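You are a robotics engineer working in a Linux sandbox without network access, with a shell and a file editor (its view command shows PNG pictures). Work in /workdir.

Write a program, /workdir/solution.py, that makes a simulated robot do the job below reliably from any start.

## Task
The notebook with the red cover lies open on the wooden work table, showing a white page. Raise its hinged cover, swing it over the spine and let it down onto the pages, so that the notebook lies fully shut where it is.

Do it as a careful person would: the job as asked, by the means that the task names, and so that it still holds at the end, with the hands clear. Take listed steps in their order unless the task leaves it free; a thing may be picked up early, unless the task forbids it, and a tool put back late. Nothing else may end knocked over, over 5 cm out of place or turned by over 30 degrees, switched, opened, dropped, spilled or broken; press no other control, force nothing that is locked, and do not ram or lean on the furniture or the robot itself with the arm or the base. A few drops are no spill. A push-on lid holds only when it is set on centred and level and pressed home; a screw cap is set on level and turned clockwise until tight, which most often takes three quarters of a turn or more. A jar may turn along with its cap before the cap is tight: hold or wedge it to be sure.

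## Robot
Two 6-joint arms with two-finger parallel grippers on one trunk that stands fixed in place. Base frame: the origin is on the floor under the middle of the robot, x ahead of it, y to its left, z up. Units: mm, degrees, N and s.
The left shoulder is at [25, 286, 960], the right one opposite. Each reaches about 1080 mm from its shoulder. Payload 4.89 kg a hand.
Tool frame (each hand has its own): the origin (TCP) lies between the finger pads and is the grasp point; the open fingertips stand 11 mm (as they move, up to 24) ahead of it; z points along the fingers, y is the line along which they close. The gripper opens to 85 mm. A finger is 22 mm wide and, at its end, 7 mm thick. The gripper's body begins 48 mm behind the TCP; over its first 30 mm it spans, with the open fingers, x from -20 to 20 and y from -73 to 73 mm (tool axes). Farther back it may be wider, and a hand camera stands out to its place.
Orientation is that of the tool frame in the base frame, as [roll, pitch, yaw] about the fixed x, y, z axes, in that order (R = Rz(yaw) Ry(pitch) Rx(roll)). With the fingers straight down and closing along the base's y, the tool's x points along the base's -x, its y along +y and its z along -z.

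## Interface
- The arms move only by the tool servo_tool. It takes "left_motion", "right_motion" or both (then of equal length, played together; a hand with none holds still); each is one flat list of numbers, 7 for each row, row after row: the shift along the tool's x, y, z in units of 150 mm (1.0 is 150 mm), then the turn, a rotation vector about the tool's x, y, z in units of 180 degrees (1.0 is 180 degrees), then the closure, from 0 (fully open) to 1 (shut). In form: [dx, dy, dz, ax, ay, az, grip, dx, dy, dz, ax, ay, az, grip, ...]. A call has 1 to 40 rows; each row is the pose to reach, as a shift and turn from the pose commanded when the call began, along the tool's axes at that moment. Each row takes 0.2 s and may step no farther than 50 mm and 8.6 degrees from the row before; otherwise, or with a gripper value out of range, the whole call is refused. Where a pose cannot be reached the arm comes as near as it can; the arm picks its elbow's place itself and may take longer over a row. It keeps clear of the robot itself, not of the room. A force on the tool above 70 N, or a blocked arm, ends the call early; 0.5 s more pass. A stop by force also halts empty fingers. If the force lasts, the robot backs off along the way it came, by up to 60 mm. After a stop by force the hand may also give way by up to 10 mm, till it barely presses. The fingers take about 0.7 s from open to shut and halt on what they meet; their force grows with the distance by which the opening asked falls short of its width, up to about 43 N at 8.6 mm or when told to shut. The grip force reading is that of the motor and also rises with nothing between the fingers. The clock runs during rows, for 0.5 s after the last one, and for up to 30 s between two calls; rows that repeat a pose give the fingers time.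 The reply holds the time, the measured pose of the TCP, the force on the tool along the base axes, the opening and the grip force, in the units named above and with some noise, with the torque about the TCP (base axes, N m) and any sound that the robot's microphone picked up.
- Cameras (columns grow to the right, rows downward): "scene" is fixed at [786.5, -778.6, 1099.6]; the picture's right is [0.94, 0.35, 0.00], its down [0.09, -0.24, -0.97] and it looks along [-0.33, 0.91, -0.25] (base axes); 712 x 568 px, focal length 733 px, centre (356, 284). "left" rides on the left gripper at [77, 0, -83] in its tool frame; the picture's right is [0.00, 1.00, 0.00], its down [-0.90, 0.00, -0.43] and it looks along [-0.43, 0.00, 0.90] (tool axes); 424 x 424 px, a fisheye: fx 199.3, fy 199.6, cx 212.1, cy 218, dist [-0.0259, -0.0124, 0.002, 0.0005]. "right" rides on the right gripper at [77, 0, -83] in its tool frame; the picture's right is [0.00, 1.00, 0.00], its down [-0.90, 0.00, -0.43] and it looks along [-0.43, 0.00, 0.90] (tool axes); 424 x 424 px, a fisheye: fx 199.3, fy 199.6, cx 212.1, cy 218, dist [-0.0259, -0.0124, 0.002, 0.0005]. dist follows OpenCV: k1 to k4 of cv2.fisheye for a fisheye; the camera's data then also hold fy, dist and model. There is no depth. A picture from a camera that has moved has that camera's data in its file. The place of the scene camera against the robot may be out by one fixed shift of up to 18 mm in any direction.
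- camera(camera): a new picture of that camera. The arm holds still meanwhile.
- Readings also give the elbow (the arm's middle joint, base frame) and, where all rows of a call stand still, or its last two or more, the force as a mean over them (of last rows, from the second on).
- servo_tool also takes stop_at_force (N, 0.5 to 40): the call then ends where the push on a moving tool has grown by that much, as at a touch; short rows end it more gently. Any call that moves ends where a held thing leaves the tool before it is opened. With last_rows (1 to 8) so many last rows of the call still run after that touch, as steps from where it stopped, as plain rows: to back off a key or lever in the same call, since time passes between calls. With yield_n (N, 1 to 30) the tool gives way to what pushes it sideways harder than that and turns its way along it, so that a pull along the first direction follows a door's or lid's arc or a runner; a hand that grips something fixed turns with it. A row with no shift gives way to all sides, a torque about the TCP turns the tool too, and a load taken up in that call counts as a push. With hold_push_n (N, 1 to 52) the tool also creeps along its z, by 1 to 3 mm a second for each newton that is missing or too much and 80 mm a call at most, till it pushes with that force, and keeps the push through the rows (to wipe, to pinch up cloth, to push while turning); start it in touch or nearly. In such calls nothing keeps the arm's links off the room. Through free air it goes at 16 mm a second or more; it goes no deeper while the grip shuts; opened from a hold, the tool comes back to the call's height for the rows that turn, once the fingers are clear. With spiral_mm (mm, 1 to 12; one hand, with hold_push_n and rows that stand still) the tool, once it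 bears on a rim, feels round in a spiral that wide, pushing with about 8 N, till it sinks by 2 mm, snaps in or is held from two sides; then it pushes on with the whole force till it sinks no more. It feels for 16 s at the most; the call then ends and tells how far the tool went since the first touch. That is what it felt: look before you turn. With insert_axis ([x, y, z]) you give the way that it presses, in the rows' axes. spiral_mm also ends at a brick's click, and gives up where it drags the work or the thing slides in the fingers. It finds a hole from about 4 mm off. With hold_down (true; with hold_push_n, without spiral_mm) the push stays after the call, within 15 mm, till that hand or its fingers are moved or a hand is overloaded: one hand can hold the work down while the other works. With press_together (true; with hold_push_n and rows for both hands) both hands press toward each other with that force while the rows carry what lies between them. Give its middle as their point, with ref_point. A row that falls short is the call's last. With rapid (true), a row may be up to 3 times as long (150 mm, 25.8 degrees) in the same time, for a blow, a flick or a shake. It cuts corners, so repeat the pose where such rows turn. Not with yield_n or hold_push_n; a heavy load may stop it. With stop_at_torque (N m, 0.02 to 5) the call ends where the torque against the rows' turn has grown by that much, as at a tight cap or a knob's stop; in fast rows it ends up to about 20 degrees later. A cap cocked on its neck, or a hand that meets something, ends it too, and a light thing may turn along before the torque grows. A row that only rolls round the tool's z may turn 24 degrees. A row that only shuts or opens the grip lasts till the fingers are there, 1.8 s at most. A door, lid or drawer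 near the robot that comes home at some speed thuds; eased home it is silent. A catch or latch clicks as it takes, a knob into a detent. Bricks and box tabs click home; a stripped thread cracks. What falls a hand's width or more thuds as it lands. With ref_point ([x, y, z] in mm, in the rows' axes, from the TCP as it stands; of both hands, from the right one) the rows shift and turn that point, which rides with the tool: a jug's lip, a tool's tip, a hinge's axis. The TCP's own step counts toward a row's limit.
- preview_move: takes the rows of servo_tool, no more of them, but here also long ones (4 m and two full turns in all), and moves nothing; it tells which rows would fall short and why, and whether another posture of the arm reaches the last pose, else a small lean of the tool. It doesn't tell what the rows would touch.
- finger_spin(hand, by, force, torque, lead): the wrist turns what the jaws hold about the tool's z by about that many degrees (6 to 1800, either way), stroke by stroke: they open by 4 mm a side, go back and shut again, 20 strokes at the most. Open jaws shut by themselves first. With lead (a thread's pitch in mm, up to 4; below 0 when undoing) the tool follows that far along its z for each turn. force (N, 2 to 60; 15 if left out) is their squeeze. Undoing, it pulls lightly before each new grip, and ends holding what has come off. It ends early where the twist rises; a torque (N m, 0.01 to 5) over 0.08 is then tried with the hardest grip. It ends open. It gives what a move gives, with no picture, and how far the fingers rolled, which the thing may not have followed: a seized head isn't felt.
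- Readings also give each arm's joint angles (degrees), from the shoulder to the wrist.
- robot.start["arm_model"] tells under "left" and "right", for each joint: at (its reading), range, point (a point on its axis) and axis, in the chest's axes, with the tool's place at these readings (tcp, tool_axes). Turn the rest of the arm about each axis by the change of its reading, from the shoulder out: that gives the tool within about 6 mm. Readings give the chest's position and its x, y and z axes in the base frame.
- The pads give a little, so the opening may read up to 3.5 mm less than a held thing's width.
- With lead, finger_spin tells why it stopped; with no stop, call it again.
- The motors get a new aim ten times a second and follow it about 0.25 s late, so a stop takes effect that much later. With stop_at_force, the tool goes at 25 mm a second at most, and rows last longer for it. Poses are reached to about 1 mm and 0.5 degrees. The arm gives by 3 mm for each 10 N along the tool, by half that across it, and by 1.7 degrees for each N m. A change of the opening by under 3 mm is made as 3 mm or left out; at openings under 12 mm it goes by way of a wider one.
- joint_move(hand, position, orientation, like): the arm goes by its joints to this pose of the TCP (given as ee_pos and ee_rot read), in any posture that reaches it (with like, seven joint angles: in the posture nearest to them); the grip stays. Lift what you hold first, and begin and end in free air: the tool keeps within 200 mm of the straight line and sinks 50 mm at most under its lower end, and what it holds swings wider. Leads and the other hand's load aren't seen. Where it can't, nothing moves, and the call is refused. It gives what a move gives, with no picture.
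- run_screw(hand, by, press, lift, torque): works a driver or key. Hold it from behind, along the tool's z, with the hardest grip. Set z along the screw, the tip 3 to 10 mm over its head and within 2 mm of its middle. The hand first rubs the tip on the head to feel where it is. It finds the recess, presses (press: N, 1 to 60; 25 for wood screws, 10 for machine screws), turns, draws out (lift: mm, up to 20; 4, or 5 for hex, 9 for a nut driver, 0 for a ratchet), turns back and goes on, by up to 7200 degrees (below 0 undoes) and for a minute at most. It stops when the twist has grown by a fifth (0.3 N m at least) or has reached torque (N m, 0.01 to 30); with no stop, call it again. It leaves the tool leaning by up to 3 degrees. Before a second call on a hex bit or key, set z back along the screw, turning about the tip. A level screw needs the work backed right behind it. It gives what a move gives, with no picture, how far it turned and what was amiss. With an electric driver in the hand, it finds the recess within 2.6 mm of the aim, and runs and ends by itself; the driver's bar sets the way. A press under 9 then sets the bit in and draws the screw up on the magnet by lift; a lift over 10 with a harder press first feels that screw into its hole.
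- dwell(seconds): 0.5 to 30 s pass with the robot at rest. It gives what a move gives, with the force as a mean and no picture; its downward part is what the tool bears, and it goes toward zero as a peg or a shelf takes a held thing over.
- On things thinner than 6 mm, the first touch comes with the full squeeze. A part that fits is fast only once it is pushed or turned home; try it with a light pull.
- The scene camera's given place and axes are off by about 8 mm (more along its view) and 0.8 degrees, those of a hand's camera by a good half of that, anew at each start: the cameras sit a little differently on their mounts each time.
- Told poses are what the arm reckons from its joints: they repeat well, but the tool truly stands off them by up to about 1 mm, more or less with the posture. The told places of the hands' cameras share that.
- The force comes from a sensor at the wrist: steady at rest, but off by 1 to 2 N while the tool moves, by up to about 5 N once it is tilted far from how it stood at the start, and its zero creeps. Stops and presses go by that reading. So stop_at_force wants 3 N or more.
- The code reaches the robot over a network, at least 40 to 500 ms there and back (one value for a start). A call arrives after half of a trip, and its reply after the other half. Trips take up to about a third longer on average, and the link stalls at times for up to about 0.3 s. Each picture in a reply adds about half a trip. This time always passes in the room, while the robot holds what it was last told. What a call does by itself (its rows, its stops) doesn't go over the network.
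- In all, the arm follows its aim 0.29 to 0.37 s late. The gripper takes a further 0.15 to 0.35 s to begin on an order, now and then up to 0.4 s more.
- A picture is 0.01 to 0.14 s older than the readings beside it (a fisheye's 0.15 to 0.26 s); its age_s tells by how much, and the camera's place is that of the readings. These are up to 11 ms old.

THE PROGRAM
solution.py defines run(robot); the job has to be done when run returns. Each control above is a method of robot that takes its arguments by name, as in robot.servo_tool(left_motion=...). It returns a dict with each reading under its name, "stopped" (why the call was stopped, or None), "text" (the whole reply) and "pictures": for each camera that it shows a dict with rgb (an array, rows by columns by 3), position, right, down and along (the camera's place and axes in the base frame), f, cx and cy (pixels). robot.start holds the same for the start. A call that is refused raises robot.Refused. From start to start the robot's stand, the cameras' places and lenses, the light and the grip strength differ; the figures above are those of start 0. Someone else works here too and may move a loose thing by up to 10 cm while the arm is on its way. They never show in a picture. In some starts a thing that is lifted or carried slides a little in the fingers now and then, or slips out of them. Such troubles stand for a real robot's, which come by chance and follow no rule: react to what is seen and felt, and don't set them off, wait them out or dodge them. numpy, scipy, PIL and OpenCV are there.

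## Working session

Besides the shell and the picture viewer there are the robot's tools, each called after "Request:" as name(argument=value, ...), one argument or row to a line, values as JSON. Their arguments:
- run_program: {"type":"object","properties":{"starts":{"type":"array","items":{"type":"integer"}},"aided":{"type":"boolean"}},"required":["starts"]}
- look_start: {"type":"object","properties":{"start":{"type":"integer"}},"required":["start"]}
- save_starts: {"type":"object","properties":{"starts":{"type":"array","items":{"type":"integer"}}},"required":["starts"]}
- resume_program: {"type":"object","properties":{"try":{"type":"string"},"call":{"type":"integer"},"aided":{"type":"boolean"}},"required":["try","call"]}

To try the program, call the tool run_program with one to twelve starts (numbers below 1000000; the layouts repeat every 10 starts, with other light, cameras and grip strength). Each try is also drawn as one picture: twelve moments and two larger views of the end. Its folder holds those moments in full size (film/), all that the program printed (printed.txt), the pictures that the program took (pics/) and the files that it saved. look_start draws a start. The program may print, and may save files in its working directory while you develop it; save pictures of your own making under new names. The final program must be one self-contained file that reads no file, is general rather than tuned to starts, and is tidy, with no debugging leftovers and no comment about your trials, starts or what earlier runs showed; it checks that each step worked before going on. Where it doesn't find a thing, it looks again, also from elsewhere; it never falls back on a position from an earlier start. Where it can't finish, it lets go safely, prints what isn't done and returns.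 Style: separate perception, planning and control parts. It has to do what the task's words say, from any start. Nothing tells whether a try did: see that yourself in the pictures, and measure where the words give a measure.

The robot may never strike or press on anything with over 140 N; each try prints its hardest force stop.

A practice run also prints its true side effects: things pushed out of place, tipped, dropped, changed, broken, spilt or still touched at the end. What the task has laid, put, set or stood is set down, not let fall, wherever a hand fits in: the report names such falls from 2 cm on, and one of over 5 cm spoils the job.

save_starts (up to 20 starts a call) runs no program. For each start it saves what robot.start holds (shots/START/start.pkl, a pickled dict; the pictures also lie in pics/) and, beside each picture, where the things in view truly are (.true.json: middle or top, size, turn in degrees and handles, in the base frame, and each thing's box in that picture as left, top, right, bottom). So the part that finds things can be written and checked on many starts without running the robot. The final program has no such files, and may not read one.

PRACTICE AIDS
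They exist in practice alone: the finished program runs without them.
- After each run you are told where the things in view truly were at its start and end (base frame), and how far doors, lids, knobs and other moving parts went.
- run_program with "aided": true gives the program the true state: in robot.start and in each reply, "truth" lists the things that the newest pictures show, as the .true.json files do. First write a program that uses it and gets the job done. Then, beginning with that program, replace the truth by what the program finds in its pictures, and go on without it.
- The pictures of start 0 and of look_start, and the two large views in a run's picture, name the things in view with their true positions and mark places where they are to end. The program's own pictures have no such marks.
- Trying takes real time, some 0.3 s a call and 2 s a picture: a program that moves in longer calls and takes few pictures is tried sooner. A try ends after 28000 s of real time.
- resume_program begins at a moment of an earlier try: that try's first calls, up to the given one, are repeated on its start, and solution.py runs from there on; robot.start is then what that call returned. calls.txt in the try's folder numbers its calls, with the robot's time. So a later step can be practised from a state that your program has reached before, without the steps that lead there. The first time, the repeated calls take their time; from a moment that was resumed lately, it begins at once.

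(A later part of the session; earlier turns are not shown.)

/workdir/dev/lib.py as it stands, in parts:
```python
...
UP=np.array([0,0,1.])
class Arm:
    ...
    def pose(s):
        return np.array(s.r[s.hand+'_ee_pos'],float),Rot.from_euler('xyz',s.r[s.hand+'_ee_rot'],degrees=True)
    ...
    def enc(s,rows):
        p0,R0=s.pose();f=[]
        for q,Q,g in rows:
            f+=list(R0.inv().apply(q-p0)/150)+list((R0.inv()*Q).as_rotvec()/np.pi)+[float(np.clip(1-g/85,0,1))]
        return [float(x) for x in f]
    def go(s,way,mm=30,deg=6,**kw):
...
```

View /workdir/runs/002_start1/pics/018_scene.png

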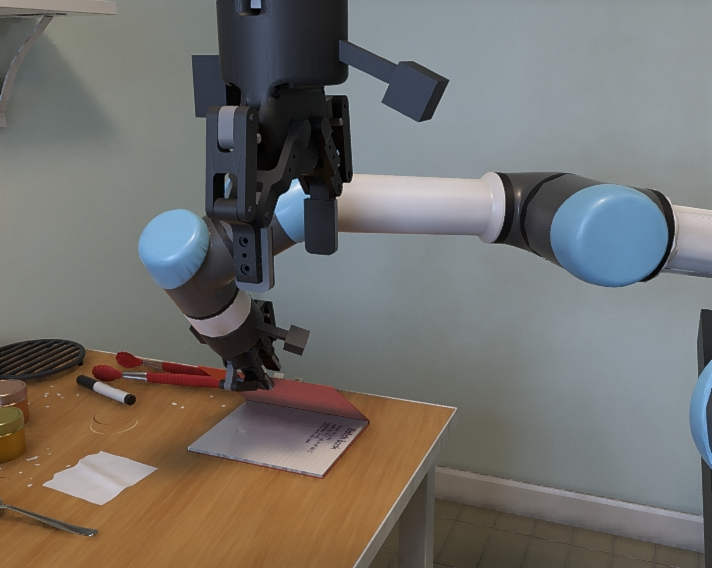

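```bash
cd /workdir; cat dev/lib.py > solution.py; cat >> solution.py <<'E'
def tip(g): return min(24,11+np.sqrt(57.1**2-(37.6-(85-g)/2)**2)-43)
def truth(r):
    t=r.get('truth'); 
    if isinstance(t,dict): t=t['things']
    return {x['name']:x for x in t or []}
def show(r):
    T=truth(r)
    c=T.get('notebook cover');n=T.get('notebook')
    print('   cover',c and (c['now'],c['pivot'],c['handles']),'book',n and (n['centre'],n['yaw'],n['tilt']), [ (k,v) for k,v in r.items() if 'sound' in k or 'heard' in k], [l for l in r['text'].split('\n') if not l.startswith(('left','right_','t:','chest','right joints'))])
def run(robot):
    R=Arm(robot,'right');L=Arm(robot,'left')
    T=truth(robot.start);O=np.array(T['notebook cover']['pivot']);u=np.array([0,1.,0]);W=165;X=np.array([1.,0,0])
    p,Q=L.pose();r=L.go([(np.array([400,560,1150.]),Q,85)],mm=45);show(r)
    def d(a):a=np.radians(a);return np.cos(a)*u+np.sin(a)*UP
    def ori(th,lean=0):
        z=-d(th);x=np.array([-1.,0,0]);return Rot.from_matrix(np.c_[x,np.cross(z,x),z])*Rot.from_euler('y',-lean,degrees=True)
    def at(point,th,g,side,lean=0):
        Q=ori(th,lean)
        return (point-Q.apply([11*(lean>0),0,tip(g)])-side*g/2*d(th+90),Q,g)
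    r=R.go([(O+np.array([30,-30,200]),ori(90),85)]);show(r);robot.camera(camera='right')
    O=np.array(truth(r)['notebook cover']['pivot'])
    O0=O.copy();O=O-70*X
    pv=robot.preview_move(right_motion=R.enc([at(O+(W+20)*u+8*UP,50,30,-1,30),at(O+(W+200)*u+8*UP,50,30,-1,30)]));print(pv)
    pv=robot.preview_move(right_motion=R.enc([at(O+(W+20)*u+8*UP,50,30,-1,30)]));print(pv)
    E=O+W*d(178)
    r=R.go([at(E-50*u+60*UP,145,30,1),at(E-25*u-18*UP,145,30,1)]);show(r);robot.camera(camera='right')
    r=R.go([at(E+20*u-18*UP,145,30,1)],mm=10);show(r);robot.camera(camera='right')
    def cage(ph,th,g,lean,dep=22):
        Q=ori(th,lean)
        return (O+(W-dep/2)*d(ph)+dep/2*(-d(th))-Q.apply([0,0,tip(g)]),Q,g)
    for seg in ([(170,145,30,0),(160,142,26,0),(150,138,22,0),(140,134,18,3),(130,128,16,6),(120,120,16,10)],[(110,110,16,14),(100,100,16,18),(90,90,16,22),(80,80,16,26),(70,70,16,30),(60,62,16,30)],[(50,56,18,30),(40,52,22,30),(30,50,26,30),(20,50,30,30)]):
        r=R.go([cage(*a) for a in seg],mm=10,deg=4);show(r)
        robot.camera(camera='scene');robot.camera(camera='right')
    r=R.go([at(O+(W-15)*u+15*UP,50,30,-1,30)],mm=8);show(r);robot.camera(camera='scene')
    r=R.go([at(O+(W-15)*u-5*UP,50,30,-1,30)],mm=1,stop_at_force=3);show(r);robot.camera(camera='scene');robot.camera(camera='right')
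    p,Q=R.pose()
    r=R.go([(p+2*UP,Q,30)]);show(r)
    for k in range(6):
        r=R.go([(p+2*UP+4*(k+1)*u,Q,30)],mm=2);show(r)
    robot.camera(camera='scene')
    r=R.go([at(O+(W+30)*u+60*UP,50,30,-1,30),(O0+np.array([30,80,200]),ori(90),85)]);show(r);robot.camera(camera='right')
    # is the notebook loose?
    r=R.go([(O0+np.array([0,W+25,60]),ori(90),0)]);show(r)
    r=R.go([(O0+np.array([0,W+25,5]),ori(90),0)],mm=2,stop_at_force=3);show(r);print(R.pose()[0])
    p,Q=R.pose()
    r=R.go([(p+2*UP,Q,0)]);show(r)
    r=R.go([(p+2*UP-30*u,Q,0)],mm=2,stop_at_force=5);show(r);print(R.pose()[0])
    r=R.go([(p+2*UP,Q,0),(p+100*UP,Q,0)]);show(r)
E
```

```text
(no output)
```

Request:
run_program(
  starts=[8],
  aided=true,
)

```text
start 8: the program ran to its end; ended at 54 s after 38 calls; force stops 0; side effects: none; picture: runs/003_start8/film.png
truly, at the start (base frame, mm): notebook cover middle [710.0, -95.0, 729.0], turned to 178.0 degrees (shut 0.0, open 178.0); tape label middle [844.0, -102.0, 722.0], turned -79.0 degrees; notebook middle [710.0, 70.0, 723.0], turned 90.0 degrees
truly, at the end (base frame, mm): notebook cover middle [710.0, 59.0, 726.0], turned to -0.0 degrees (shut 0.0, open 178.0); notebook middle [710.0, 59.0, 723.0], turned 90.0 degrees; fresh tissue middle [879.0, 250.0, 721.0], its own corners [[831.0, 305.0, 721.0], [820.0, 206.0, 720.0], [923.0, 195.0, 720.0], [932.0, 294.0, 720.0]], 100% lying open; spoon middle [890.0, 365.0, 729.0], turned 6.0 degrees; tape label middle [780.0, -102.0, 722.0], turned -99.0 degrees; tape label middle [812.0, -102.0, 723.0], turned -86.0 degrees; tape label middle [844.0, -102.0, 722.0], turned -79.0 degrees; tongs middle [965.0, -25.0, 735.0], turned 4.0 degrees; tin lid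 middle [1045.0, 250.0, 769.0], turned -50.0 degrees; empty tin middle [1045.0, 250.0, 747.0], turned -50.0 degrees; marker pen middle [1040.0, 40.0, 729.0], turned -15.0 degrees; tin lid middle [1112.0, 175.0, 769.0], turned -10.0 degrees; empty tin middle [1112.0, 175.0, 747.0], turned -10.0 degrees; tin lid middle [1095.0, 335.0, 769.0], turned -90.0 degrees; empty tin middle [1095.0, 335.0, 747.0], turned -90.0 degrees
truly, parts that move: notebook cover turns from 0 (shut) to 178 (open) degrees: 178 at the start, -0 to 178 on the way, -0 at the end
ok ([710.0, 69.0, 723.0], 90.0, 0) [] []
right t 34.6 err [-0.3  0.1 -0.4] 0.34 w 30.4 F [-2.4, 0.3, -0.4] J [48.4, 67.8, 0.0, 50.9, 111.5, 138.4, 40.7] stop None []
   cover (-0.0, [710.0, -13.0, 726.0], [[710.0, 152.0, 726.0]]) book ([710.0, 69.0, 723.0], 90.0, 0) [('heard', 'thud')] ['heard: thud']
right t 35.7 err [-0.1  0.1 -0.2] 0.19 w 30.4 F [-2.0, 0.2, -0.5] J [48.4, 68.2, 0.0, 49.9, 110.8, 137.9, 40.7] stop None []
   cover (-0.0, [710.0, -13.0, 726.0], [[710.0, 152.0, 726.0]]) book ([710.0, 69.0, 723.0], 90.0, 0) [] []
right t 36.8 err [0.2 0.2 0.1] 0.19 w 30.4 F [-2.3, 0.4, -0.6] J [48.6, 68.7, 0.0, 48.7, 109.9, 137.9, 41.0] stop None []
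   cover (-0.0, [710.0, -13.0, 726.0], [[710.0, 152.0, 726.0]]) book ([710.0, 69.0, 723.0], 90.0, 0) [] []
right t 39.8 err [-0.6 -0.2  0.7] 0.22 w 85.1 F [-0.1, 0.4, -0.6] J [26.4, 52.3, 0.0, 45.2, 97.6, 90.1, 26.2] stop None []
   cover (-0.0, [710.0, -13.0, 726.0], [[710.0, 152.0, 726.0]]) book ([710.0, 69.0, 723.0], 90.0, 0) [] []
right t 41.9 err [ 0.2  0.9 -0.9] 0.36 w 0.0 F [0.2, 0.4, -0.5] J [33.9, 67.8, 0.0, 35.8, 103.3, 90.2, 33.9] stop None []
   cover (-0.0, [710.0, -13.0, 726.0], [[710.0, 152.0, 726.0]]) book ([710.0, 69.0, 723.0], 90.0, 0) [] []
right t 47.3 err [ 0.5  0.2 12.7] 0.14 w 0.0 F [-0.5, 0.8, 0.4] J [33.8, 69.9, 0.0, 38.0, 108.1, 90.0, 33.8] stop stopped in row 24 (right hand): the force on the tool changed by as much as was asked; the commanded pose now lies on the row's line, as far along as the tool got []
   cover (-0.0, [710.0, -13.0, 726.0], [[710.0, 152.0, 726.0]]) book ([710.0, 69.0, 723.0], 90.0, 0) [] ["stopped in row 24 (right hand): the force on the tool changed by as much as was asked; the commanded pose now lies on the row's line, as far along as the tool got"]
[710.5 177.2 743.7]
right t 48.2 err [-0.1 -0.1  0.2] 0.1 w 0.0 F [-0.3, 0.9, -0.4] J [33.8, 69.7, 0.0, 38.1, 108.0, 90.0, 33.8] stop None []
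   cover (-0.0, [710.0, -13.0, 726.0], [[710.0, 152.0, 726.0]]) book ([710.0, 69.0, 723.0], 90.0, 0) [] []
right t 51.9 err [-0.2 -0.2 -0.1] 0.1 w 0.0 F [-0.3, 1.1, -0.2] J [32.2, 65.9, 0.0, 46.1, 112.2, 90.0, 32.1] stop None []
   cover (0.0, [710.0, -24.0, 726.0], [[710.0, 141.0, 726.0]]) book ([710.0, 59.0, 723.0], 90.0, 0) [] []
[710.3 147.  745.6]
right t 53.8 err [ 0.6 -0.2 -0.7] 0.42 w 0.0 F [-0.2, 0.2, -0.8] J [33.7, 64.7, 0.0, 33.5, 98.4, 89.5, 33.6] stop None []
   cover (-0.0, [710.0, -24.0, 726.0], [[710.0, 141.0, 726.0]]) book ([710.0, 59.0, 723.0], 90.0, 0) [] []
```

View /workdir/runs/003_start8/film.png

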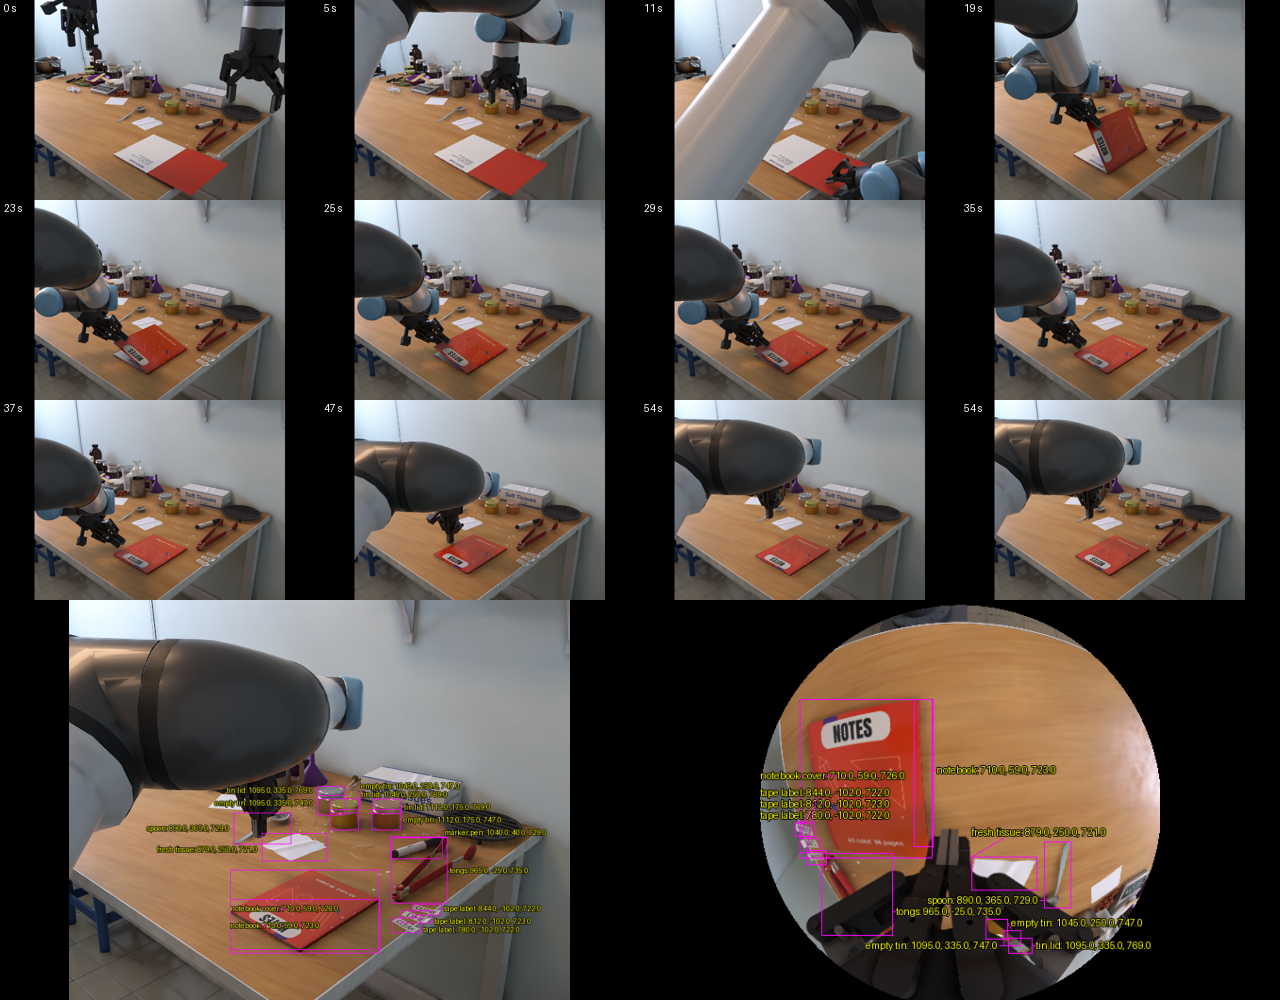

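```bash
cd /workdir; cut -c1-900 runs/003_start8/printed.txt; ls runs/003_start8/pics | grep png
```

```text
left t 2.7 err [ 0.2  0.  -0.4] 0.22 w 85.1 F [0.1, -0.6, -0.2] J [-43.9, -20.4, 0.0, 105.5, 85.1, 89.8, -43.9] stop None []
   cover (178.0, [710.0, -13.0, 726.0], [[710.0, -178.0, 732.0]]) book None [] []
right t 5.4 err [0.4 0.3 0.2] 0.2 w 85.1 F [0.0, 0.5, 0.1] J [19.1, 42.8, 0.0, 62.5, 105.2, 90.1, 19.1] stop None []
   cover (178.0, [710.0, -13.0, 726.0], [[710.0, -178.0, 732.0]]) book ([710.0, 70.0, 723.0], 90.0, 0) [] []
{'stopped': None, 'text': 'right hand would fall short: row 2 (row 2: joint 3 at its end (1 is at the shoulder); short by 106.0 mm and 0.0 degrees; no clear posture reaches the last pose from here)', 'right hand would fall short': 'row 2 (row 2: joint 3 at its end (1 is at the shoulder); short by 106.0 mm and 0.0 degrees; no clear posture reaches the last pose from here)', 'truth': [{'name': 'notebook cover', 'centre': [710.0, -95.0, 729.0], 'handles': [[710.0, -178.0, 732.0]], 'moves': 'turns', 'axis': [1.0, 0.0, 0.0], 'pivot': [710.0, -13.0, 726.0], 'now': 178.0, 'shut_open': [0.0, 178.0]}, {'name': 'tape label', 'centre': [812.0, -102.0, 723.0], 'size': [48.0, 18.0, 5.0], 'yaw': -86.0, 'tilt': 0, 'foot_top_z': [720.0, 726.0]}, {'name': 'notebook', 'centre': [710.0, 70.0, 723.0], 'size': [165.0, 205.0, 6.0], 'yaw': 90.0, 'tilt': 0, 'foot_top_z': [720.0, 725.0]}, {'name': 'tape label', 
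{'stopped': None, 'text': 'every row is in reach', 'every row is in reach': '', 'truth': [{'name': 'notebook cover', 'centre': [710.0, -95.0, 729.0], 'handles': [[710.0, -178.0, 732.0]], 'moves': 'turns', 'axis': [1.0, 0.0, 0.0], 'pivot': [710.0, -13.0, 726.0], 'now': 178.0, 'shut_open': [0.0, 178.0]}, {'name': 'tape label', 'centre': [812.0, -102.0, 723.0], 'size': [48.0, 18.0, 5.0], 'yaw': -86.0, 'tilt': 0, 'foot_top_z': [720.0, 726.0]}, {'name': 'notebook', 'centre': [710.0, 70.0, 723.0], 'size': [165.0, 205.0, 6.0], 'yaw': 90.0, 'tilt': 0, 'foot_top_z': [720.0, 725.0]}, {'name': 'tape label', 'centre': [844.0, -102.0, 722.0], 'size': [48.0, 18.0, 4.0], 'yaw': -79.0, 'tilt': 0, 'foot_top_z': [720.0, 725.0]}, {'name': 'tongs', 'centre': [965.0, -25.0, 735.0], 'size': [269.0, 45.0, 30.0], 'yaw': 4.0, 'tilt': 0, 'foot_top_z': [720.0, 750.0], 'handles': [[934.0, -42.0, 735.0]]}, {'name': 
right t 8.8 err [-0.7  1.2 -0.9] 0.32 w 30.0 F [1.9, 0.0, -0.6] J [-12.6, 45.0, 0.0, 109.6, 137.1, 36.6, -21.3] stop None []
   cover (178.0, [710.0, -13.0, 726.0], [[710.0, -178.0, 732.0]]) book ([710.0, 70.0, 723.0], 90.0, 0) [] []
right t 10.6 err [ 0.  -0.3  0.7] 0.3 w 30.0 F [2.8, -0.4, -1.4] J [-8.1, 45.9, 0.0, 109.6, 144.5, 35.9, -13.8] stop None []
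   cover (178.0, [710.0, -13.0, 726.0], [[710.0, -178.0, 732.0]]) book ([710.0, 70.0, 723.0], 90.0, 0) [] []
right t 15.0 err [ 0.8 -0.6 -0.8] 0.35 w 16.3 F [0.8, -0.6, -1.0] J [7.2, 27.2, 0.0, 110.2, 152.9, 62.0, 13.5] stop None []
   cover (123.3, [710.0, -13.0, 726.0], [[710.0, -103.0, 864.0]]) book ([710.0, 70.0, 723.0], 90.0, 0) [] []
right t 19.4 err [-0.2 -0.2  0.7] 0.36 w 16.3 F [-1.8, 0.3, -0.4] J [42.3, 45.2, 0.0, 78.6, 130.6, 129.8, 32.4] stop None []
   cover (57.7, [710.0, -13.0, 726.0], [[710.0, 76.0, 866.0]]) book ([710.0, 70.0, 723.0], 90.0, 0) [] []
right t 23.3 err [-0.3  0.3 -0.2] 0.58 w 30.4 F [-2.2, 0.7, -0.1] J [47.8, 62.1, 0.0, 58.7, 114.8, 137.6, 38.9] stop None []
   cover (16.1, [710.0, -13.0, 726.0], [[710.0, 146.0, 772.0]]) book ([710.0, 70.0, 723.0], 90.0, 0) [] []
right t 24.7 err [ 0.6 -0.1 -0.2] 0.18 w 30.4 F [-2.5, 0.6, -0.6] J [47.5, 65.0, 0.0, 55.3, 113.9, 138.1, 39.4] stop None []
   cover (10.4, [710.0, -13.0, 726.0], [[710.0, 149.0, 756.0]]) book ([710.0, 69.0, 723.0], 90.0, 0) [] []
right t 28.6 err [0.2 0.2 7.7] 0.18 w 30.4 F [-1.9, 0.2, 1.3] J [47.5, 66.0, 0.0, 55.2, 114.8, 138.1, 39.4] stop stopped in row 16 (right hand): the force on the tool changed by as much as was asked; the commanded pose now lies on the row's line, as far along as the tool got []
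   cover (6.7, [710.0, -13.0, 726.0], [[710.0, 151.0, 745.0]]) book ([710.0, 69.0, 723.0], 90.0, 0) [] ["stopped in row 16 (right hand): the force on the tool changed by as much as was asked; the commanded pose now lies on the row's line, as far along as the tool got"]
right t 29.6 err [ 0.  -0.1  0.1] 0.1 w 30.4 F [-1.8, 1.6, -1.0] J [47.5, 65.8, 0.0, 55.3, 114.7, 138.1, 39.4] stop None []
   cover (7.3, [710.0, -13.0, 726.0], [[710.0, 151.0, 747.0]]) book ([710.0, 69.0, 723.0], 90.0, 0) [] []
right t 30.9 err [-0.2 -0.6 -0.8] 0.0 w 30.4 F [-2.2, 0.8, -0.5] J [47.7, 66.2, 0.0, 54.4, 114.0, 138.1, 39.7] stop None []
   cover (5.8, [710.0, -13.0, 726.0], [[710.0, 151.0, 743.0]]) book ([710.0, 69.0, 723.0], 90.0, 0) [] []
right t 32.2 err [0.2 0.7 0.3] 0.1 w 30.4 F [-2.2, 0.2, -0.8] J [47.9, 66.8, 0.0, 52.9, 112.9, 138.1, 40.0] stop None []
   cover (4.1, [710.0, -13.0, 726.0], [[710.0, 151.0, 738.0]]) book ([710.0, 69.0, 723.0], 90.0, 0) [] []
right t 33.3 err [ 0.2 -0.6  0.3] 0.55 w 30.4 F [-1.9, 0.8, -0.7] J [48.1, 67.4, 0.0, 51.7, 111.6, 138.4, 40.3] stop None []
   cover (3.1, [710.0, -13.0, 726.0], [[710.0, 152.0, 735.0]]) book ([710.0, 69.0, 723.0], 90.0, 0) [] []
right t 34.6 err [-0.3  0.1 -0.4] 0.34 w 30.4 F [-2.4, 0.3, -0.4] J [48.4, 67.8, 0.0, 50.9, 111.5, 138.4, 40.7] stop None []
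   cover (-0.0, [710.0, -13.0, 726.0], [[710.0, 152.0, 726.0]]) book ([710.0, 69.0, 723.0], 90.0, 0) [('heard', 'thud')] ['heard: thud']
right t 35.7 err [-0.1  0.1 -0.2] 0.19 w 30.4 F [-2.0, 0.2, -0.5] J [48.4, 68.2, 0.0, 49.9, 110.8, 137.9, 40.7] stop None []
   cover (-0.0, [710.0, -13.0, 726.0], [[710.0, 152.0, 726.0]]) book ([710.0, 69.0, 723.0], 90.0, 0) [] []
right t 36.8 err [0.2 0.2 0.1] 0.19 w 30.4 F [-2.3, 0.4, -0.6] J [48.6, 68.7, 0.0, 48.7, 109.9, 137.9, 41.0] stop None []
   cover (-0.0, [710.0, -13.0, 726.0], [[710.0, 152.0, 726.0]]) book ([710.0, 69.0, 723.0], 90.0, 0) [] []
right t 39.8 err [-0.6 -0.2  0.7] 0.22 w 85.1 F [-0.1, 0.4, -0.6] J [26.4, 52.3, 0.0, 45.2, 97.6, 90.1, 26.2] stop None []
   cover (-0.0, [710.0, -13.0, 726.0], [[710.0, 152.0, 726.0]]) book ([710.0, 69.0, 723.0], 90.0, 0) [] []
right t 41.9 err [ 0.2  0.9 -0.9] 0.36 w 0.0 F [0.2, 0.4, -0.5] J [33.9, 67.8, 0.0, 35.8, 103.3, 90.2, 33.9] stop None []
   cover (-0.0, [710.0, -13.0, 726.0], [[710.0, 152.0, 726.0]]) book ([710.0, 69.0, 723.0], 90.0, 0) [] []
right t 47.3 err [ 0.5  0.2 12.7] 0.14 w 0.0 F [-0.5, 0.8, 0.4] J [33.8, 69.9, 0.0, 38.0, 108.1, 90.0, 33.8] stop stopped in row 24 (right hand): the force on the tool changed by as much as was asked; the commanded pose now lies on the row's line, as far along as the tool got []
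   cover (-0.0, [710.0, -13.0, 726.0], [[710.0, 152.0, 726.0]]) book ([710.0, 69.0, 723.0], 90.0, 0) [] ["stopped in row 24 (right hand): the force on the tool changed by as much as was asked; the commanded pose now lies on the row's line, as far along as the tool got"]
[710.5 177.2 743.7]
right t 48.2 err [-0.1 -0.1  0.2] 0.1 w 0.0 F [-0.3, 0.9, -0.4] J [33.8, 69.7, 0.0, 38.1, 108.0, 90.0, 33.8] stop None []
   cover (-0.0, [710.0, -13.0, 726.0], [[710.0, 152.0, 726.0]]) book ([710.0, 69.0, 723.0], 90.0, 0) [] []
right t 51.9 err [-0.2 -0.2 -0.1] 0.1 w 0.0 F [-0.3, 1.1, -0.2] J [32.2, 65.9, 0.0, 46.1, 112.2, 90.0, 32.1] stop None []
   cover (0.0, [710.0, -24.0, 726.0], [[710.0, 141.0, 726.0]]) book ([710.0, 59.0, 723.0], 90.0, 0) [] []
[710.3 147.  745.6]
right t 53.8 err [ 0.6 -0.2 -0.7] 0.42 w 0.0 F [-0.2, 0.2, -0.8] J [33.7, 64.7, 0.0, 33.5, 98.4, 89.5, 33.6] stop None []
   cover (-0.0, [710.0, -24.0, 726.0], [[710.0, 141.0, 726.0]]) book ([710.0, 59.0, 723.0], 90.0, 0) [] []
000_left.png
000_right.png
000_scene.png
004_right.png
008_right.png
011_right.png
013_scene.png
014_right.png
016_scene.png
017_right.png
019_scene.png
020_right.png
022_scene.png
024_scene.png
025_right.png
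034_scene.png
036_right.png
```

```bash
cd /workdir; cat > dev/grid.py <<'E'
import sys,cv2,numpy as np
out,cols,size=sys.argv[1],int(sys.argv[2]),int(sys.argv[3]);ims=[]
for f in sys.argv[4:]:
    im=cv2.imread(f);k=size/max(im.shape[:2]);im=cv2.resize(im,None,fx=k,fy=k,interpolation=cv2.INTER_CUBIC if k>1 else cv2.INTER_AREA)
    im=np.pad(im,((0,size-im.shape[0]),(0,size-im.shape[1]),(0,0)));cv2.putText(im,'/'.join(f.split('/')[1:]).replace('pics/','')[-28:],(3,15),0,.5,(0,255,255),1);ims.append(im)
while len(ims)%cols:ims.append(ims[0]*0)
cv2.imwrite(out,np.vstack([np.hstack(ims[i:i+cols]) for i in range(0,len(ims),cols)]))
E
python3 dev/grid.py dev/g.png 3 500 runs/003_start8/pics/0*_right.png
```

```text
(no output)
```

View /workdir/dev/g.png

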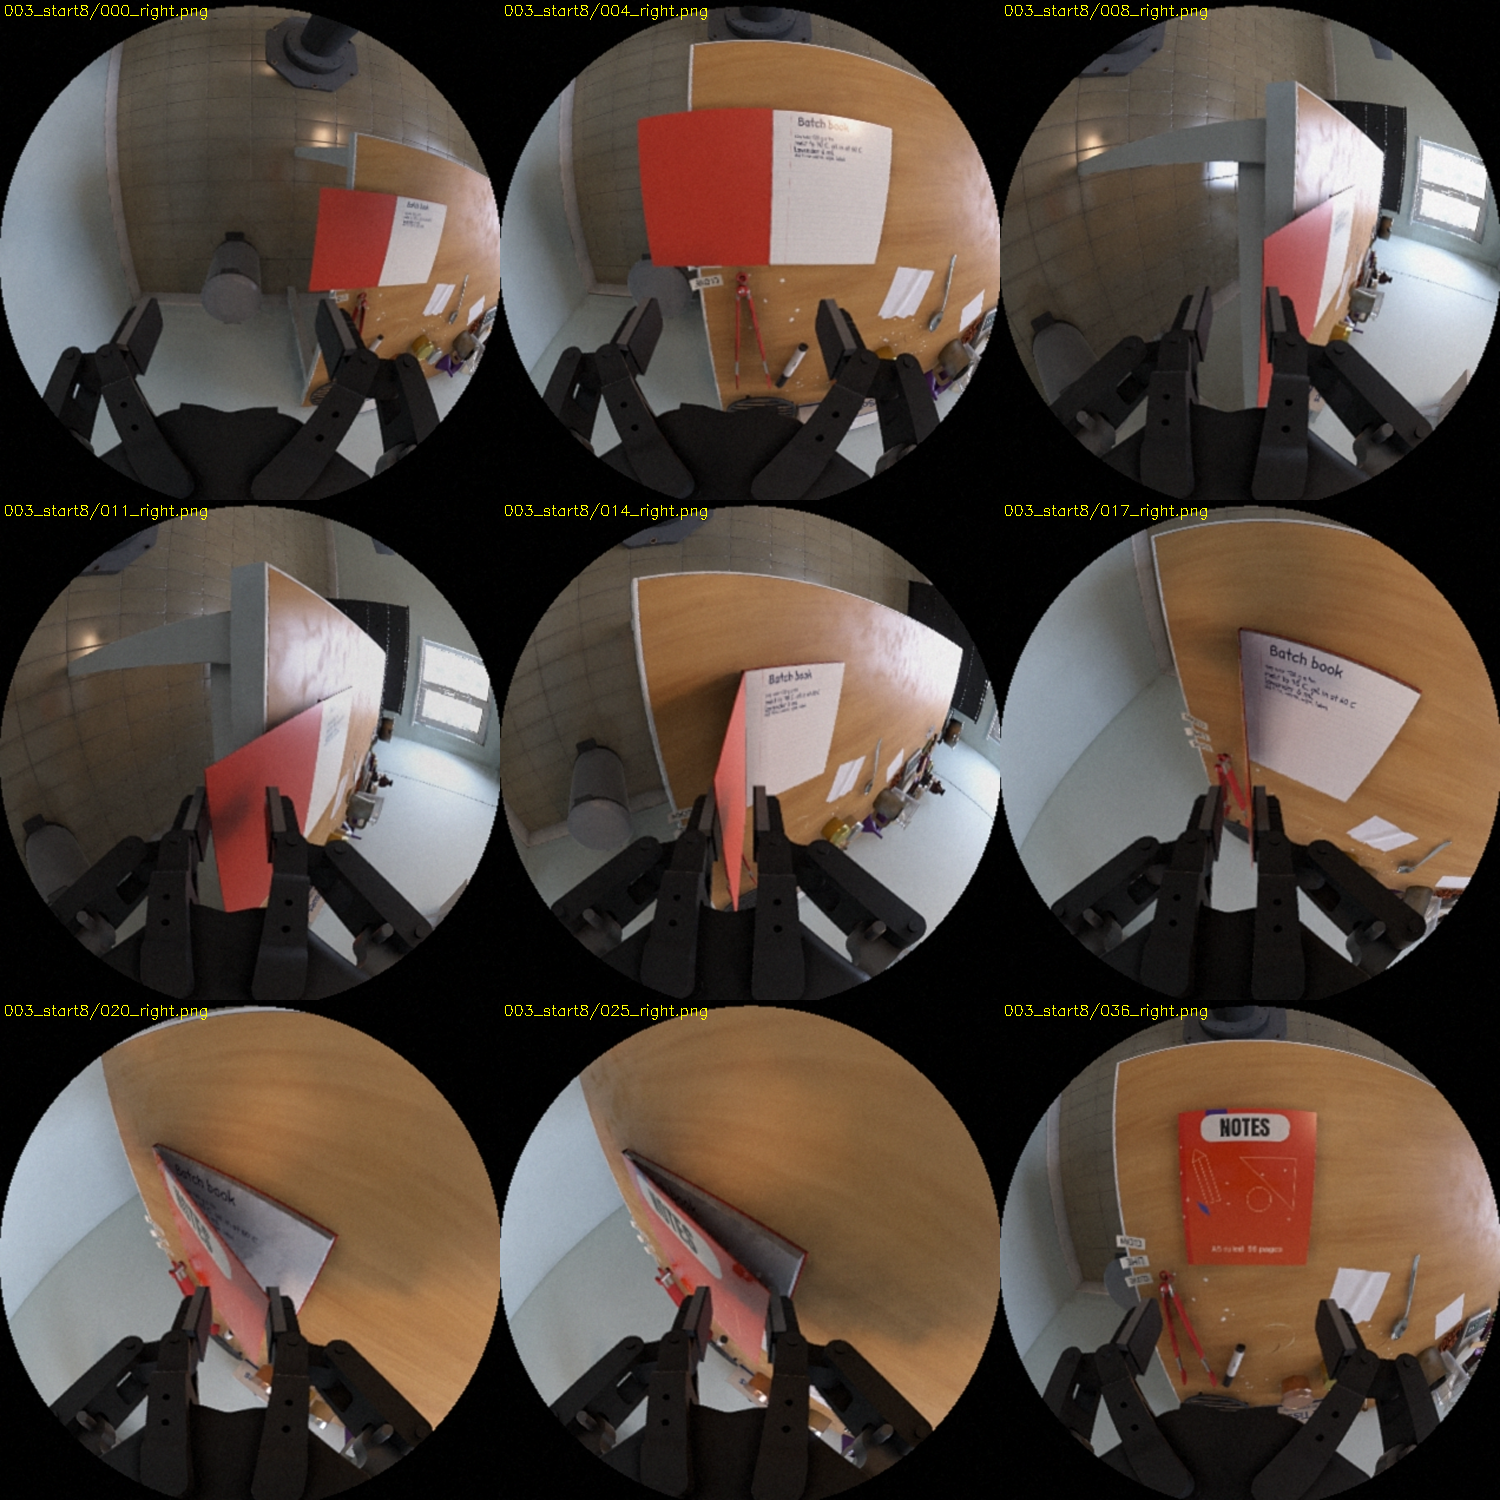

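```bash
cd /workdir; cat dev/lib.py > solution.py; cat >> solution.py <<'E'
def tip(g): return min(24,11+np.sqrt(57.1**2-(37.6-(85-g)/2)**2)-43)
def truth(r):
    t=r.get('truth'); 
    if isinstance(t,dict): t=t['things']
    return {x['name']:x for x in t or []}
def show(r):
    T=truth(r)
    c=T.get('notebook cover');n=T.get('notebook')
    print('   cover',c and (c['now'],c['pivot'],c['handles']),'book',n and (n['centre'],n['yaw'],n['tilt']), r.get('heard'))
def run(robot):
    R=Arm(robot,'right');L=Arm(robot,'left')
    e=[-2,-1,0,1,2,3][int(robot.start['left_ee_pos'][0]*10)%6]
    T=truth(robot.start);O=np.array(T['notebook cover']['pivot']);u=np.array([0,1.,0]);W=165;X=np.array([1.,0,0])
    p,Q=L.pose();r=L.go([(np.array([400,560,1150.]),Q,85)],mm=45);show(r)
    def d(a):a=np.radians(a);return np.cos(a)*u+np.sin(a)*UP
    def ori(th,lean=0):
        z=-d(th);x=np.array([-1.,0,0]);return Rot.from_matrix(np.c_[x,np.cross(z,x),z])*Rot.from_euler('y',-lean,degrees=True)
    def at(point,th,g,side,lean=0):
        Q=ori(th,lean)
        return (point-Q.apply([11,0,tip(g)])-side*g/2*d(th+90),Q,g)
    for th,lean in ((90,0),(62,25),(120,0)):
        Q=ori(th,lean)
        r=R.go([(O-Q.apply([35,0,170]),Q,85)],mm=40,deg=7);show(r);robot.dwell(seconds=.5);robot.camera(camera='right')
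    O=np.array(truth(r)['notebook cover']['pivot'])
    O0=O.copy();O=O-75*X
    E=O+W*d(178)
    r=R.go([at(E-50*u+60*UP,145,30,1),at(E-25*u-18*UP,145,30,1)]);show(r);robot.camera(camera='right')
    r=R.go([at(E+20*u-18*UP,145,30,1)],mm=10);show(r)
    def cage(ph):
        th=np.interp(ph,[10,40,70,120,150,178],[50,52,70,120,140,145])
        g=np.interp(ph,[10,40,70,120,150,178],[30,22,14,14,20,30])
        lean=np.interp(ph,[60,140],[30,0]);side=np.interp(ph,[75,105],[-1,1])
        s=np.interp(ph,[8,50,140,178],[20,28,24,25])
        return at(O+W*d(ph)-s*d(th),th,g,side,lean)
    r=R.go([cage(a) for a in np.arange(176,120,-4)]);show(r);robot.camera(camera='right')
    r=R.go([cage(a) for a in np.arange(120,39,-4)]);show(r);robot.camera(camera='right')
    r=R.go([cage(a) for a in np.arange(36,7,-2)]);show(r)
    P=O.copy();P[2]=725.4
    def c(r,h):return at(P+(W+r+e)*u+h*UP,50,30,-1,30)
    r=R.go([c(-12,5),c(-5.4,5)],mm=1.5);show(r)
    r=R.go([c(0,0.5),c(1,0),c(6,0)],mm=1);show(r);print('RESULT e',e,r.get('heard'))
    r=R.go([c(20,5),c(30,60),(O0+np.array([35,80,170]),ori(90),85)]);show(r);robot.dwell(seconds=.5);robot.camera(camera='right')
    Q=ori(62,25)
    r=R.go([(O0+80*u-Q.apply([35,0,120]),Q,85)],mm=40,deg=7);show(r);robot.dwell(seconds=.5);robot.camera(camera='right')
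    print('RESULT e',e)
E
```

```text
(no output)
```

Request:
run_program(
  starts=[0,1,2,3,4,5,6,7,8,9,10,11],
  aided=true,
)

```text
start 0: the program ran to its end; ended at 49 s after 26 calls; force stops 0; side effects: none; picture: runs/004_start0/film.png
truly, at the start (base frame, mm): notebook cover middle [660.0, -145.0, 729.0], turned to 178.0 degrees (shut 0.0, open 178.0); notebook middle [660.0, 20.0, 723.0], turned 90.0 degrees; tape label middle [762.0, -152.0, 723.0], turned -86.0 degrees
truly, at the end (base frame, mm): notebook cover middle [660.0, 20.0, 726.0], turned to -0.0 degrees (shut 0.0, open 178.0); notebook middle [660.0, 20.0, 723.0], turned 90.0 degrees; fresh tissue middle [829.0, 200.0, 721.0], its own corners [[781.0, 255.0, 721.0], [770.0, 156.0, 720.0], [873.0, 145.0, 720.0], [882.0, 244.0, 720.0]], 100% lying open; tape label middle [730.0, -152.0, 722.0], turned -99.0 degrees; tape label middle [762.0, -152.0, 723.0], turned -86.0 degrees; tape label middle [794.0, -152.0, 722.0], turned -79.0 degrees; tongs middle [915.0, -75.0, 735.0], turned 4.0 degrees; spoon middle [840.0, 315.0, 729.0], turned 6.0 degrees; marker pen middle [990.0, -10.0, 729.0], turned -15.0 degrees; tin lid middle [995.0, 200.0, 769.0], turned -50.0 degrees; empty tin middle [995.0, 200.0, 747.0], turned -50.0 degrees; tin lid middle [1062.0, 125.0, 769.0], turned -10.0 degrees; empty tin middle [1062.0, 125.0, 747.0], turned -10.0 degrees
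truly, parts that move: notebook cover turns from 0 (shut) to 178 (open) degrees: 178 at the start, -0 to 178 on the way, -0 at the end
 J [38.7, 40.0, 0.0, 85.0, 129.5, 126.4, 30.8] stop None []
   cover (178.0, [660.0, -63.0, 726.0], [[660.0, -228.0, 732.0]]) book ([660.0, 20.0, 723.0], 90.0, 0) None
right t 14.6 err [ 0.1 -0.3  0.7] 0.55 w 85.1 F [0.3, 0.2, 0.2] J [1.6, 32.1, 0.0, 95.4, 129.0, 60.2, 2.0] stop None []
   cover (178.0, [660.0, -63.0, 726.0], [[660.0, -228.0, 732.0]]) book ([660.0, 20.0, 723.0], 90.0, 0) None
right t 18.8 err [-0.1  0.8 -0. ] 0.45 w 29.7 F [1.4, -0.5, 0.3] J [-18.9, 40.8, 0.0, 116.2, 131.8, 39.1, -30.8] stop None []
   cover (178.0, [660.0, -63.0, 726.0], [[660.0, -228.0, 732.0]]) book ([660.0, 20.0, 723.0], 90.0, 0) None
right t 20.9 err [-1.1  0.3 -0.2] 0.42 w 29.7 F [0.6, -0.3, 0.1] J [-14.1, 41.6, 0.0, 117.4, 140.2, 37.6, -23.6] stop None []
   cover (178.0, [660.0, -63.0, 726.0], [[660.0, -228.0, 732.0]]) book ([660.0, 20.0, 723.0], 90.0, 0) None
right t 25.1 err [ 1.  -0.7  0.9] 0.33 w 14.3 F [0.6, -0.1, -0.5] J [0.6, 21.7, 0.0, 117.8, 146.8, 57.4, 4.5] stop None []
   cover (123.9, [660.0, -63.0, 726.0], [[660.0, -155.0, 863.0]]) book ([660.0, 20.0, 723.0], 90.0, 0) None
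right t 30.4 err [-0.1  0.3 -1.1] 0.33 w 22.4 F [-3.2, -0.8, -3.5] J [45.8, 46.4, 0.0, 82.4, 125.8, 137.1, 36.4] stop None []
   cover (39.8, [660.0, -63.0, 726.0], [[660.0, 64.0, 832.0]]) book ([660.0, 20.0, 723.0], 90.0, 0) None
right t 34.4 err [0.2 0.1 1.1] 0.5 w 28.3 F [-3.3, -1.0, -3.3] J [48.0, 56.5, 0.0, 74.6, 124.6, 137.7, 40.0] stop None []
   cover (8.8, [660.0, -63.0, 726.0], [[660.0, 100.0, 751.0]]) book ([660.0, 20.0, 723.0], 90.0, 0) None
right t 37.2 err [-0.4 -0.   0.2] 0.33 w 28.3 F [-3.6, -0.6, -3.6] J [48.7, 58.0, 0.0, 71.6, 121.8, 137.8, 41.0] stop None []
   cover (3.2, [660.0, -63.0, 726.0], [[660.0, 102.0, 735.0]]) book ([660.0, 20.0, 723.0], 90.0, 0) None
right t 41.0 err [ 0.2 -0.2 -0.8] 0.19 w 28.3 F [-3.5, -0.8, -3.5] J [49.2, 59.6, 0.0, 69.4, 120.8, 138.0, 41.9] stop None []
   cover (-0.0, [660.0, -63.0, 726.0], [[660.0, 102.0, 726.0]]) book ([660.0, 20.0, 723.0], 90.0, 0) thud
RESULT e 3 thud
right t 44.4 err [0.4 1.  1.2] 0.3 w 85.1 F [0.2, 0.5, -0.2] J [24.7, 43.1, 0.0, 66.5, 109.7, 90.3, 24.6] stop None []
   cover (-0.0, [660.0, -63.0, 726.0], [[660.0, 102.0, 726.0]]) book ([660.0, 20.0, 723.0], 90.0, 0) None
right t 47.8 err [-0.7  0.4  0.2] 0.13 w 85.1 F [-2.5, -0.4, -2.5] J [41.3, 49.6, 0.0, 73.1, 125.5, 126.7, 34.0] stop None []
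   cover (-0.0, [660.0, -63.0, 726.0], [[660.0, 102.0, 726.0]]) book ([660.0, 20.0, 723.0], 90.0, 0) None
RESULT e 3

start 1: the program ran to its end; ended at 47 s after 26 calls; force stops 0; side effects: none; picture: runs/004_start1/film.png
truly, at the start (base frame, mm): notebook cover middle [710.0, -145.0, 729.0], turned to 178.0 degrees (shut 0.0, open 178.0); notebook middle [710.0, 20.0, 723.0], turned 90.0 degrees; fresh tissue middle [879.0, 200.0, 721.0], its own corners [[831.0, 255.0, 721.0], [820.0, 156.0, 720.0], [923.0, 145.0, 720.0], [932.0, 244.0, 720.0]], 100% lying open; tape label middle [844.0, -152.0, 722.0], turned -79.0 degrees; spoon middle [890.0, 315.0, 729.0], turned 6.0 degrees
truly, at the end (base frame, mm): notebook cover middle [710.0, 20.0, 726.0], turned to -0.0 degrees (shut 0.0, open 178.0); notebook middle [710.0, 20.0, 723.0], turned 90.0 degrees; fresh tissue middle [879.0, 200.0, 721.0], its own corners [[831.0, 255.0, 721.0], [820.0, 156.0, 720.0], [923.0, 145.0, 720.0], [932.0, 244.0, 720.0]], 100% lying open; tape label middle [780.0, -152.0, 722.0], turned -99.0 degrees; tape label middle [812.0, -152.0, 723.0], turned -86.0 degrees; tape label middle [844.0, -152.0, 722.0], turned -79.0 degrees; tongs middle [965.0, -75.0, 735.0], turned 4.0 degrees; spoon middle [890.0, 315.0, 729.0], turned 6.0 degrees; marker pen middle [1040.0, -10.0, 729.0], turned -15.0 degrees; tin lid middle [1045.0, 200.0, 769.0], turned -50.0 degrees; empty tin middle [1045.0, 200.0, 747.0], turned -50.0 degrees; tin lid middle [1112.0, 125.0, 769.0], turned -10.0 degrees; empty tin middle [1112.0, 125.0, 747.0], turned -10.0 degrees
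truly, parts that move: notebook cover turns from 0 (shut) to 178 (open) degrees: 178 at the start, -0 to 178 on the way, -0 at the end
 1.8] J [36.3, 44.2, 0.0, 77.9, 128.9, 126.3, 27.6] stop None []
   cover (178.0, [710.0, -63.0, 726.0], [[710.0, -228.0, 732.0]]) book ([710.0, 20.0, 723.0], 90.0, 0) None
right t 14.0 err [-0.9 -0.   1.5] 0.57 w 85.3 F [0.9, 0.8, -0.9] J [1.5, 37.5, 0.0, 85.5, 124.0, 60.4, 2.2] stop None []
   cover (178.0, [710.0, -63.0, 726.0], [[710.0, -228.0, 732.0]]) book ([710.0, 20.0, 723.0], 90.0, 0) None
right t 18.1 err [ 0.2  0.1 -0.6] 0.22 w 30.4 F [0.6, 1.6, -1.1] J [-17.3, 44.5, 0.0, 107.6, 128.6, 38.5, -28.9] stop None []
   cover (178.0, [710.0, -63.0, 726.0], [[710.0, -228.0, 732.0]]) book ([710.0, 20.0, 723.0], 90.0, 0) None
right t 20.0 err [ 0.1 -0.5 -0.5] 0.22 w 30.4 F [1.1, 1.7, -1.7] J [-13.0, 45.2, 0.0, 108.3, 135.4, 37.1, -22.2] stop None []
   cover (178.0, [710.0, -63.0, 726.0], [[710.0, -228.0, 732.0]]) book ([710.0, 20.0, 723.0], 90.0, 0) None
right t 23.5 err [0.5 0.2 0.1] 0.59 w 16.4 F [0.4, 1.1, -0.9] J [0.8, 26.6, 0.0, 109.6, 143.7, 57.7, 5.2] stop None []
   cover (124.3, [710.0, -63.0, 726.0], [[710.0, -155.0, 862.0]]) book ([710.0, 20.0, 723.0], 90.0, 0) None
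right t 28.7 err [-1.5  0.5  0.5] 0.47 w 20.3 F [-0.7, -0.7, 2.3] J [43.2, 49.8, 0.0, 76.5, 126.7, 137.3, 32.4] stop None []
   cover (40.4, [710.0, -63.0, 726.0], [[710.0, 63.0, 833.0]]) book ([710.0, 20.0, 723.0], 90.0, 0) None
right t 32.6 err [ 0.4 -0.   0.4] 0.07 w 30.4 F [-0.6, -0.2, 1.9] J [45.3, 60.2, 0.0, 67.6, 123.9, 138.3, 35.9] stop None []
   cover (8.2, [710.0, -63.0, 726.0], [[710.0, 101.0, 750.0]]) book ([710.0, 20.0, 723.0], 90.0, 0) None
right t 35.1 err [ 0.4  0.1 -0.7] 0.09 w 30.4 F [-0.2, -0.3, 2.1] J [45.9, 61.6, 0.0, 65.1, 122.2, 138.2, 36.8] stop None []
   cover (2.7, [710.0, -63.0, 726.0], [[710.0, 102.0, 734.0]]) book ([710.0, 20.0, 723.0], 90.0, 0) None
right t 38.6 err [-0.6 -0.   0. ] 0.07 w 30.4 F [-0.7, -0.9, 1.7] J [46.5, 62.9, 0.0, 62.7, 120.5, 138.2, 37.7] stop None []
   cover (-0.0, [710.0, -63.0, 726.0], [[710.0, 102.0, 726.0]]) book ([710.0, 20.0, 723.0], 90.0, 0) thud
RESULT e 2 thud
right t 41.9 err [0.6 0.  0. ] 0.14 w 85.3 F [0.3, -0.2, -0.2] J [23.0, 49.3, 0.0, 55.3, 104.7, 89.9, 22.9] stop None []
   cover (-0.0, [710.0, -63.0, 726.0], [[710.0, 102.0, 726.0]]) book ([710.0, 20.0, 723.0], 90.0, 0) None
right t 45.2 err [0.2 0.2 0. ] 0.26 w 85.3 F [-0.5, -0.6, 1.9] J [38.8, 54.0, 0.0, 64.8, 123.3, 126.6, 30.8] stop None []
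   cover (-0.0, [710.0, -63.0, 726.0], [[710.0, 102.0, 726.0]]) book ([710.0, 20.0, 723.0], 90.0, 0) None
RESULT e 2

start 2: the program ran to its end; ended at 48 s after 26 calls; force stops 0; side effects: none; picture: runs/004_start2/film.png
truly, at the start (base frame, mm): notebook cover middle [710.0, -95.0, 729.0], turned to 178.0 degrees (shut 0.0, open 178.0); notebook middle [710.0, 70.0, 723.0], turned 90.0 degrees
truly, at the end (base frame, mm): notebook cover middle [710.0, 70.0, 726.0], turned to -0.0 degrees (shut 0.0, open 178.0); notebook middle [710.0, 70.0, 723.0], turned 90.0 degrees; fresh tissue middle [879.0, 250.0, 721.0], its own corners [[831.0, 305.0, 721.0], [820.0, 206.0, 720.0], [923.0, 195.0, 720.0], [932.0, 294.0, 720.0]], 100% lying open; tape label middle [780.0, -102.0, 722.0], turned -99.0 degrees; tape label middle [812.0, -102.0, 723.0], turned -86.0 degrees; tape label middle [844.0, -102.0, 722.0], turned -79.0 degrees; tongs middle [965.0, -25.0, 735.0], turned 4.0 degrees; spoon middle [890.0, 365.0, 729.0], turned 6.0 degrees; marker pen middle [1040.0, 40.0, 729.0], turned -15.0 degrees; tin lid middle [1045.0, 250.0, 769.0], turned -50.0 degrees; empty tin middle [1045.0, 250.0, 747.0], turned -50.0 degrees; tin lid middle [1112.0, 175.0, 769.0], turned -10.0 degrees; empty tin middle [1112.0, 175.0, 747.0], turned -10.0 degrees
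truly, parts that move: notebook cover turns from 0 (shut) to 178 (open) degrees: 178 at the start, -0 to 178 on the way, -0 at the end
 [39.4, 48.3, 0.0, 69.3, 122.0, 126.7, 31.6] stop None []
   cover (178.0, [710.0, -13.0, 726.0], [[710.0, -178.0, 732.0]]) book ([710.0, 70.0, 723.0], 90.0, 0) None
right t 13.5 err [ 0.3  0.5 -0. ] 0.24 w 85.2 F [0.4, 0.0, 0.6] J [5.6, 39.7, 0.0, 82.6, 125.3, 60.2, 6.5] stop None []
   cover (178.0, [710.0, -13.0, 726.0], [[710.0, -178.0, 732.0]]) book ([710.0, 70.0, 723.0], 90.0, 0) None
right t 17.8 err [-0.1 -0.2 -0.6] 0.1 w 30.4 F [1.0, -0.9, 0.3] J [-12.5, 45.3, 0.0, 108.5, 136.6, 36.9, -21.0] stop None []
   cover (178.0, [710.0, -13.0, 726.0], [[710.0, -178.0, 732.0]]) book ([710.0, 70.0, 723.0], 90.0, 0) None
right t 19.9 err [ 0.1 -0.  -0.4] 0.17 w 30.4 F [1.2, -0.8, -0.2] J [-8.0, 46.5, 0.0, 108.4, 143.7, 35.8, -13.6] stop None []
   cover (178.0, [710.0, -13.0, 726.0], [[710.0, -178.0, 732.0]]) book ([710.0, 70.0, 723.0], 90.0, 0) None
right t 24.1 err [-0.2 -0.7  1.1] 0.38 w 14.4 F [1.0, -0.4, 0.4] J [5.6, 28.5, 0.0, 107.6, 147.0, 58.2, 10.4] stop None []
   cover (124.2, [710.0, -13.0, 726.0], [[710.0, -105.0, 863.0]]) book ([710.0, 70.0, 723.0], 90.0, 0) None
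right t 29.6 err [-0.8 -0.2 -0.2] 0.31 w 21.2 F [0.3, 0.6, -0.3] J [45.7, 54.4, 0.0, 66.0, 117.4, 137.0, 36.4] stop None []
   cover (40.0, [710.0, -13.0, 726.0], [[710.0, 114.0, 832.0]]) book ([710.0, 70.0, 723.0], 90.0, 0) None
right t 33.8 err [-0.   0.3 -0.4] 0.28 w 30.4 F [0.1, 0.9, -0.1] J [47.8, 65.1, 0.0, 56.1, 114.7, 137.9, 39.6] stop None []
   cover (7.4, [710.0, -13.0, 726.0], [[710.0, 151.0, 747.0]]) book ([710.0, 70.0, 723.0], 90.0, 0) None
right t 36.0 err [ 0.4  0.2 -0.1] 0.26 w 30.4 F [-0.1, 0.3, 0.1] J [48.2, 66.3, 0.0, 54.1, 113.4, 138.3, 40.3] stop None []
   cover (4.1, [710.0, -13.0, 726.0], [[710.0, 152.0, 738.0]]) book ([710.0, 70.0, 723.0], 90.0, 0) None
right t 39.6 err [-0.3  0.1  0.7] 0.53 w 30.4 F [-0.2, 0.4, -0.3] J [48.6, 67.7, 0.0, 51.7, 112.5, 137.8, 40.2] stop None []
   cover (-0.0, [710.0, -13.0, 726.0], [[710.0, 152.0, 726.0]]) book ([710.0, 70.0, 723.0], 90.0, 0) thud
RESULT e -2 thud
right t 42.9 err [-0.6  0.1  0.8] 0.25 w 85.2 F [-0.2, 0.0, -0.3] J [26.3, 54.0, 0.0, 46.4, 100.5, 90.1, 26.5] stop None []
   cover (-0.0, [710.0, -13.0, 726.0], [[710.0, 152.0, 726.0]]) book ([710.0, 70.0, 723.0], 90.0, 0) None
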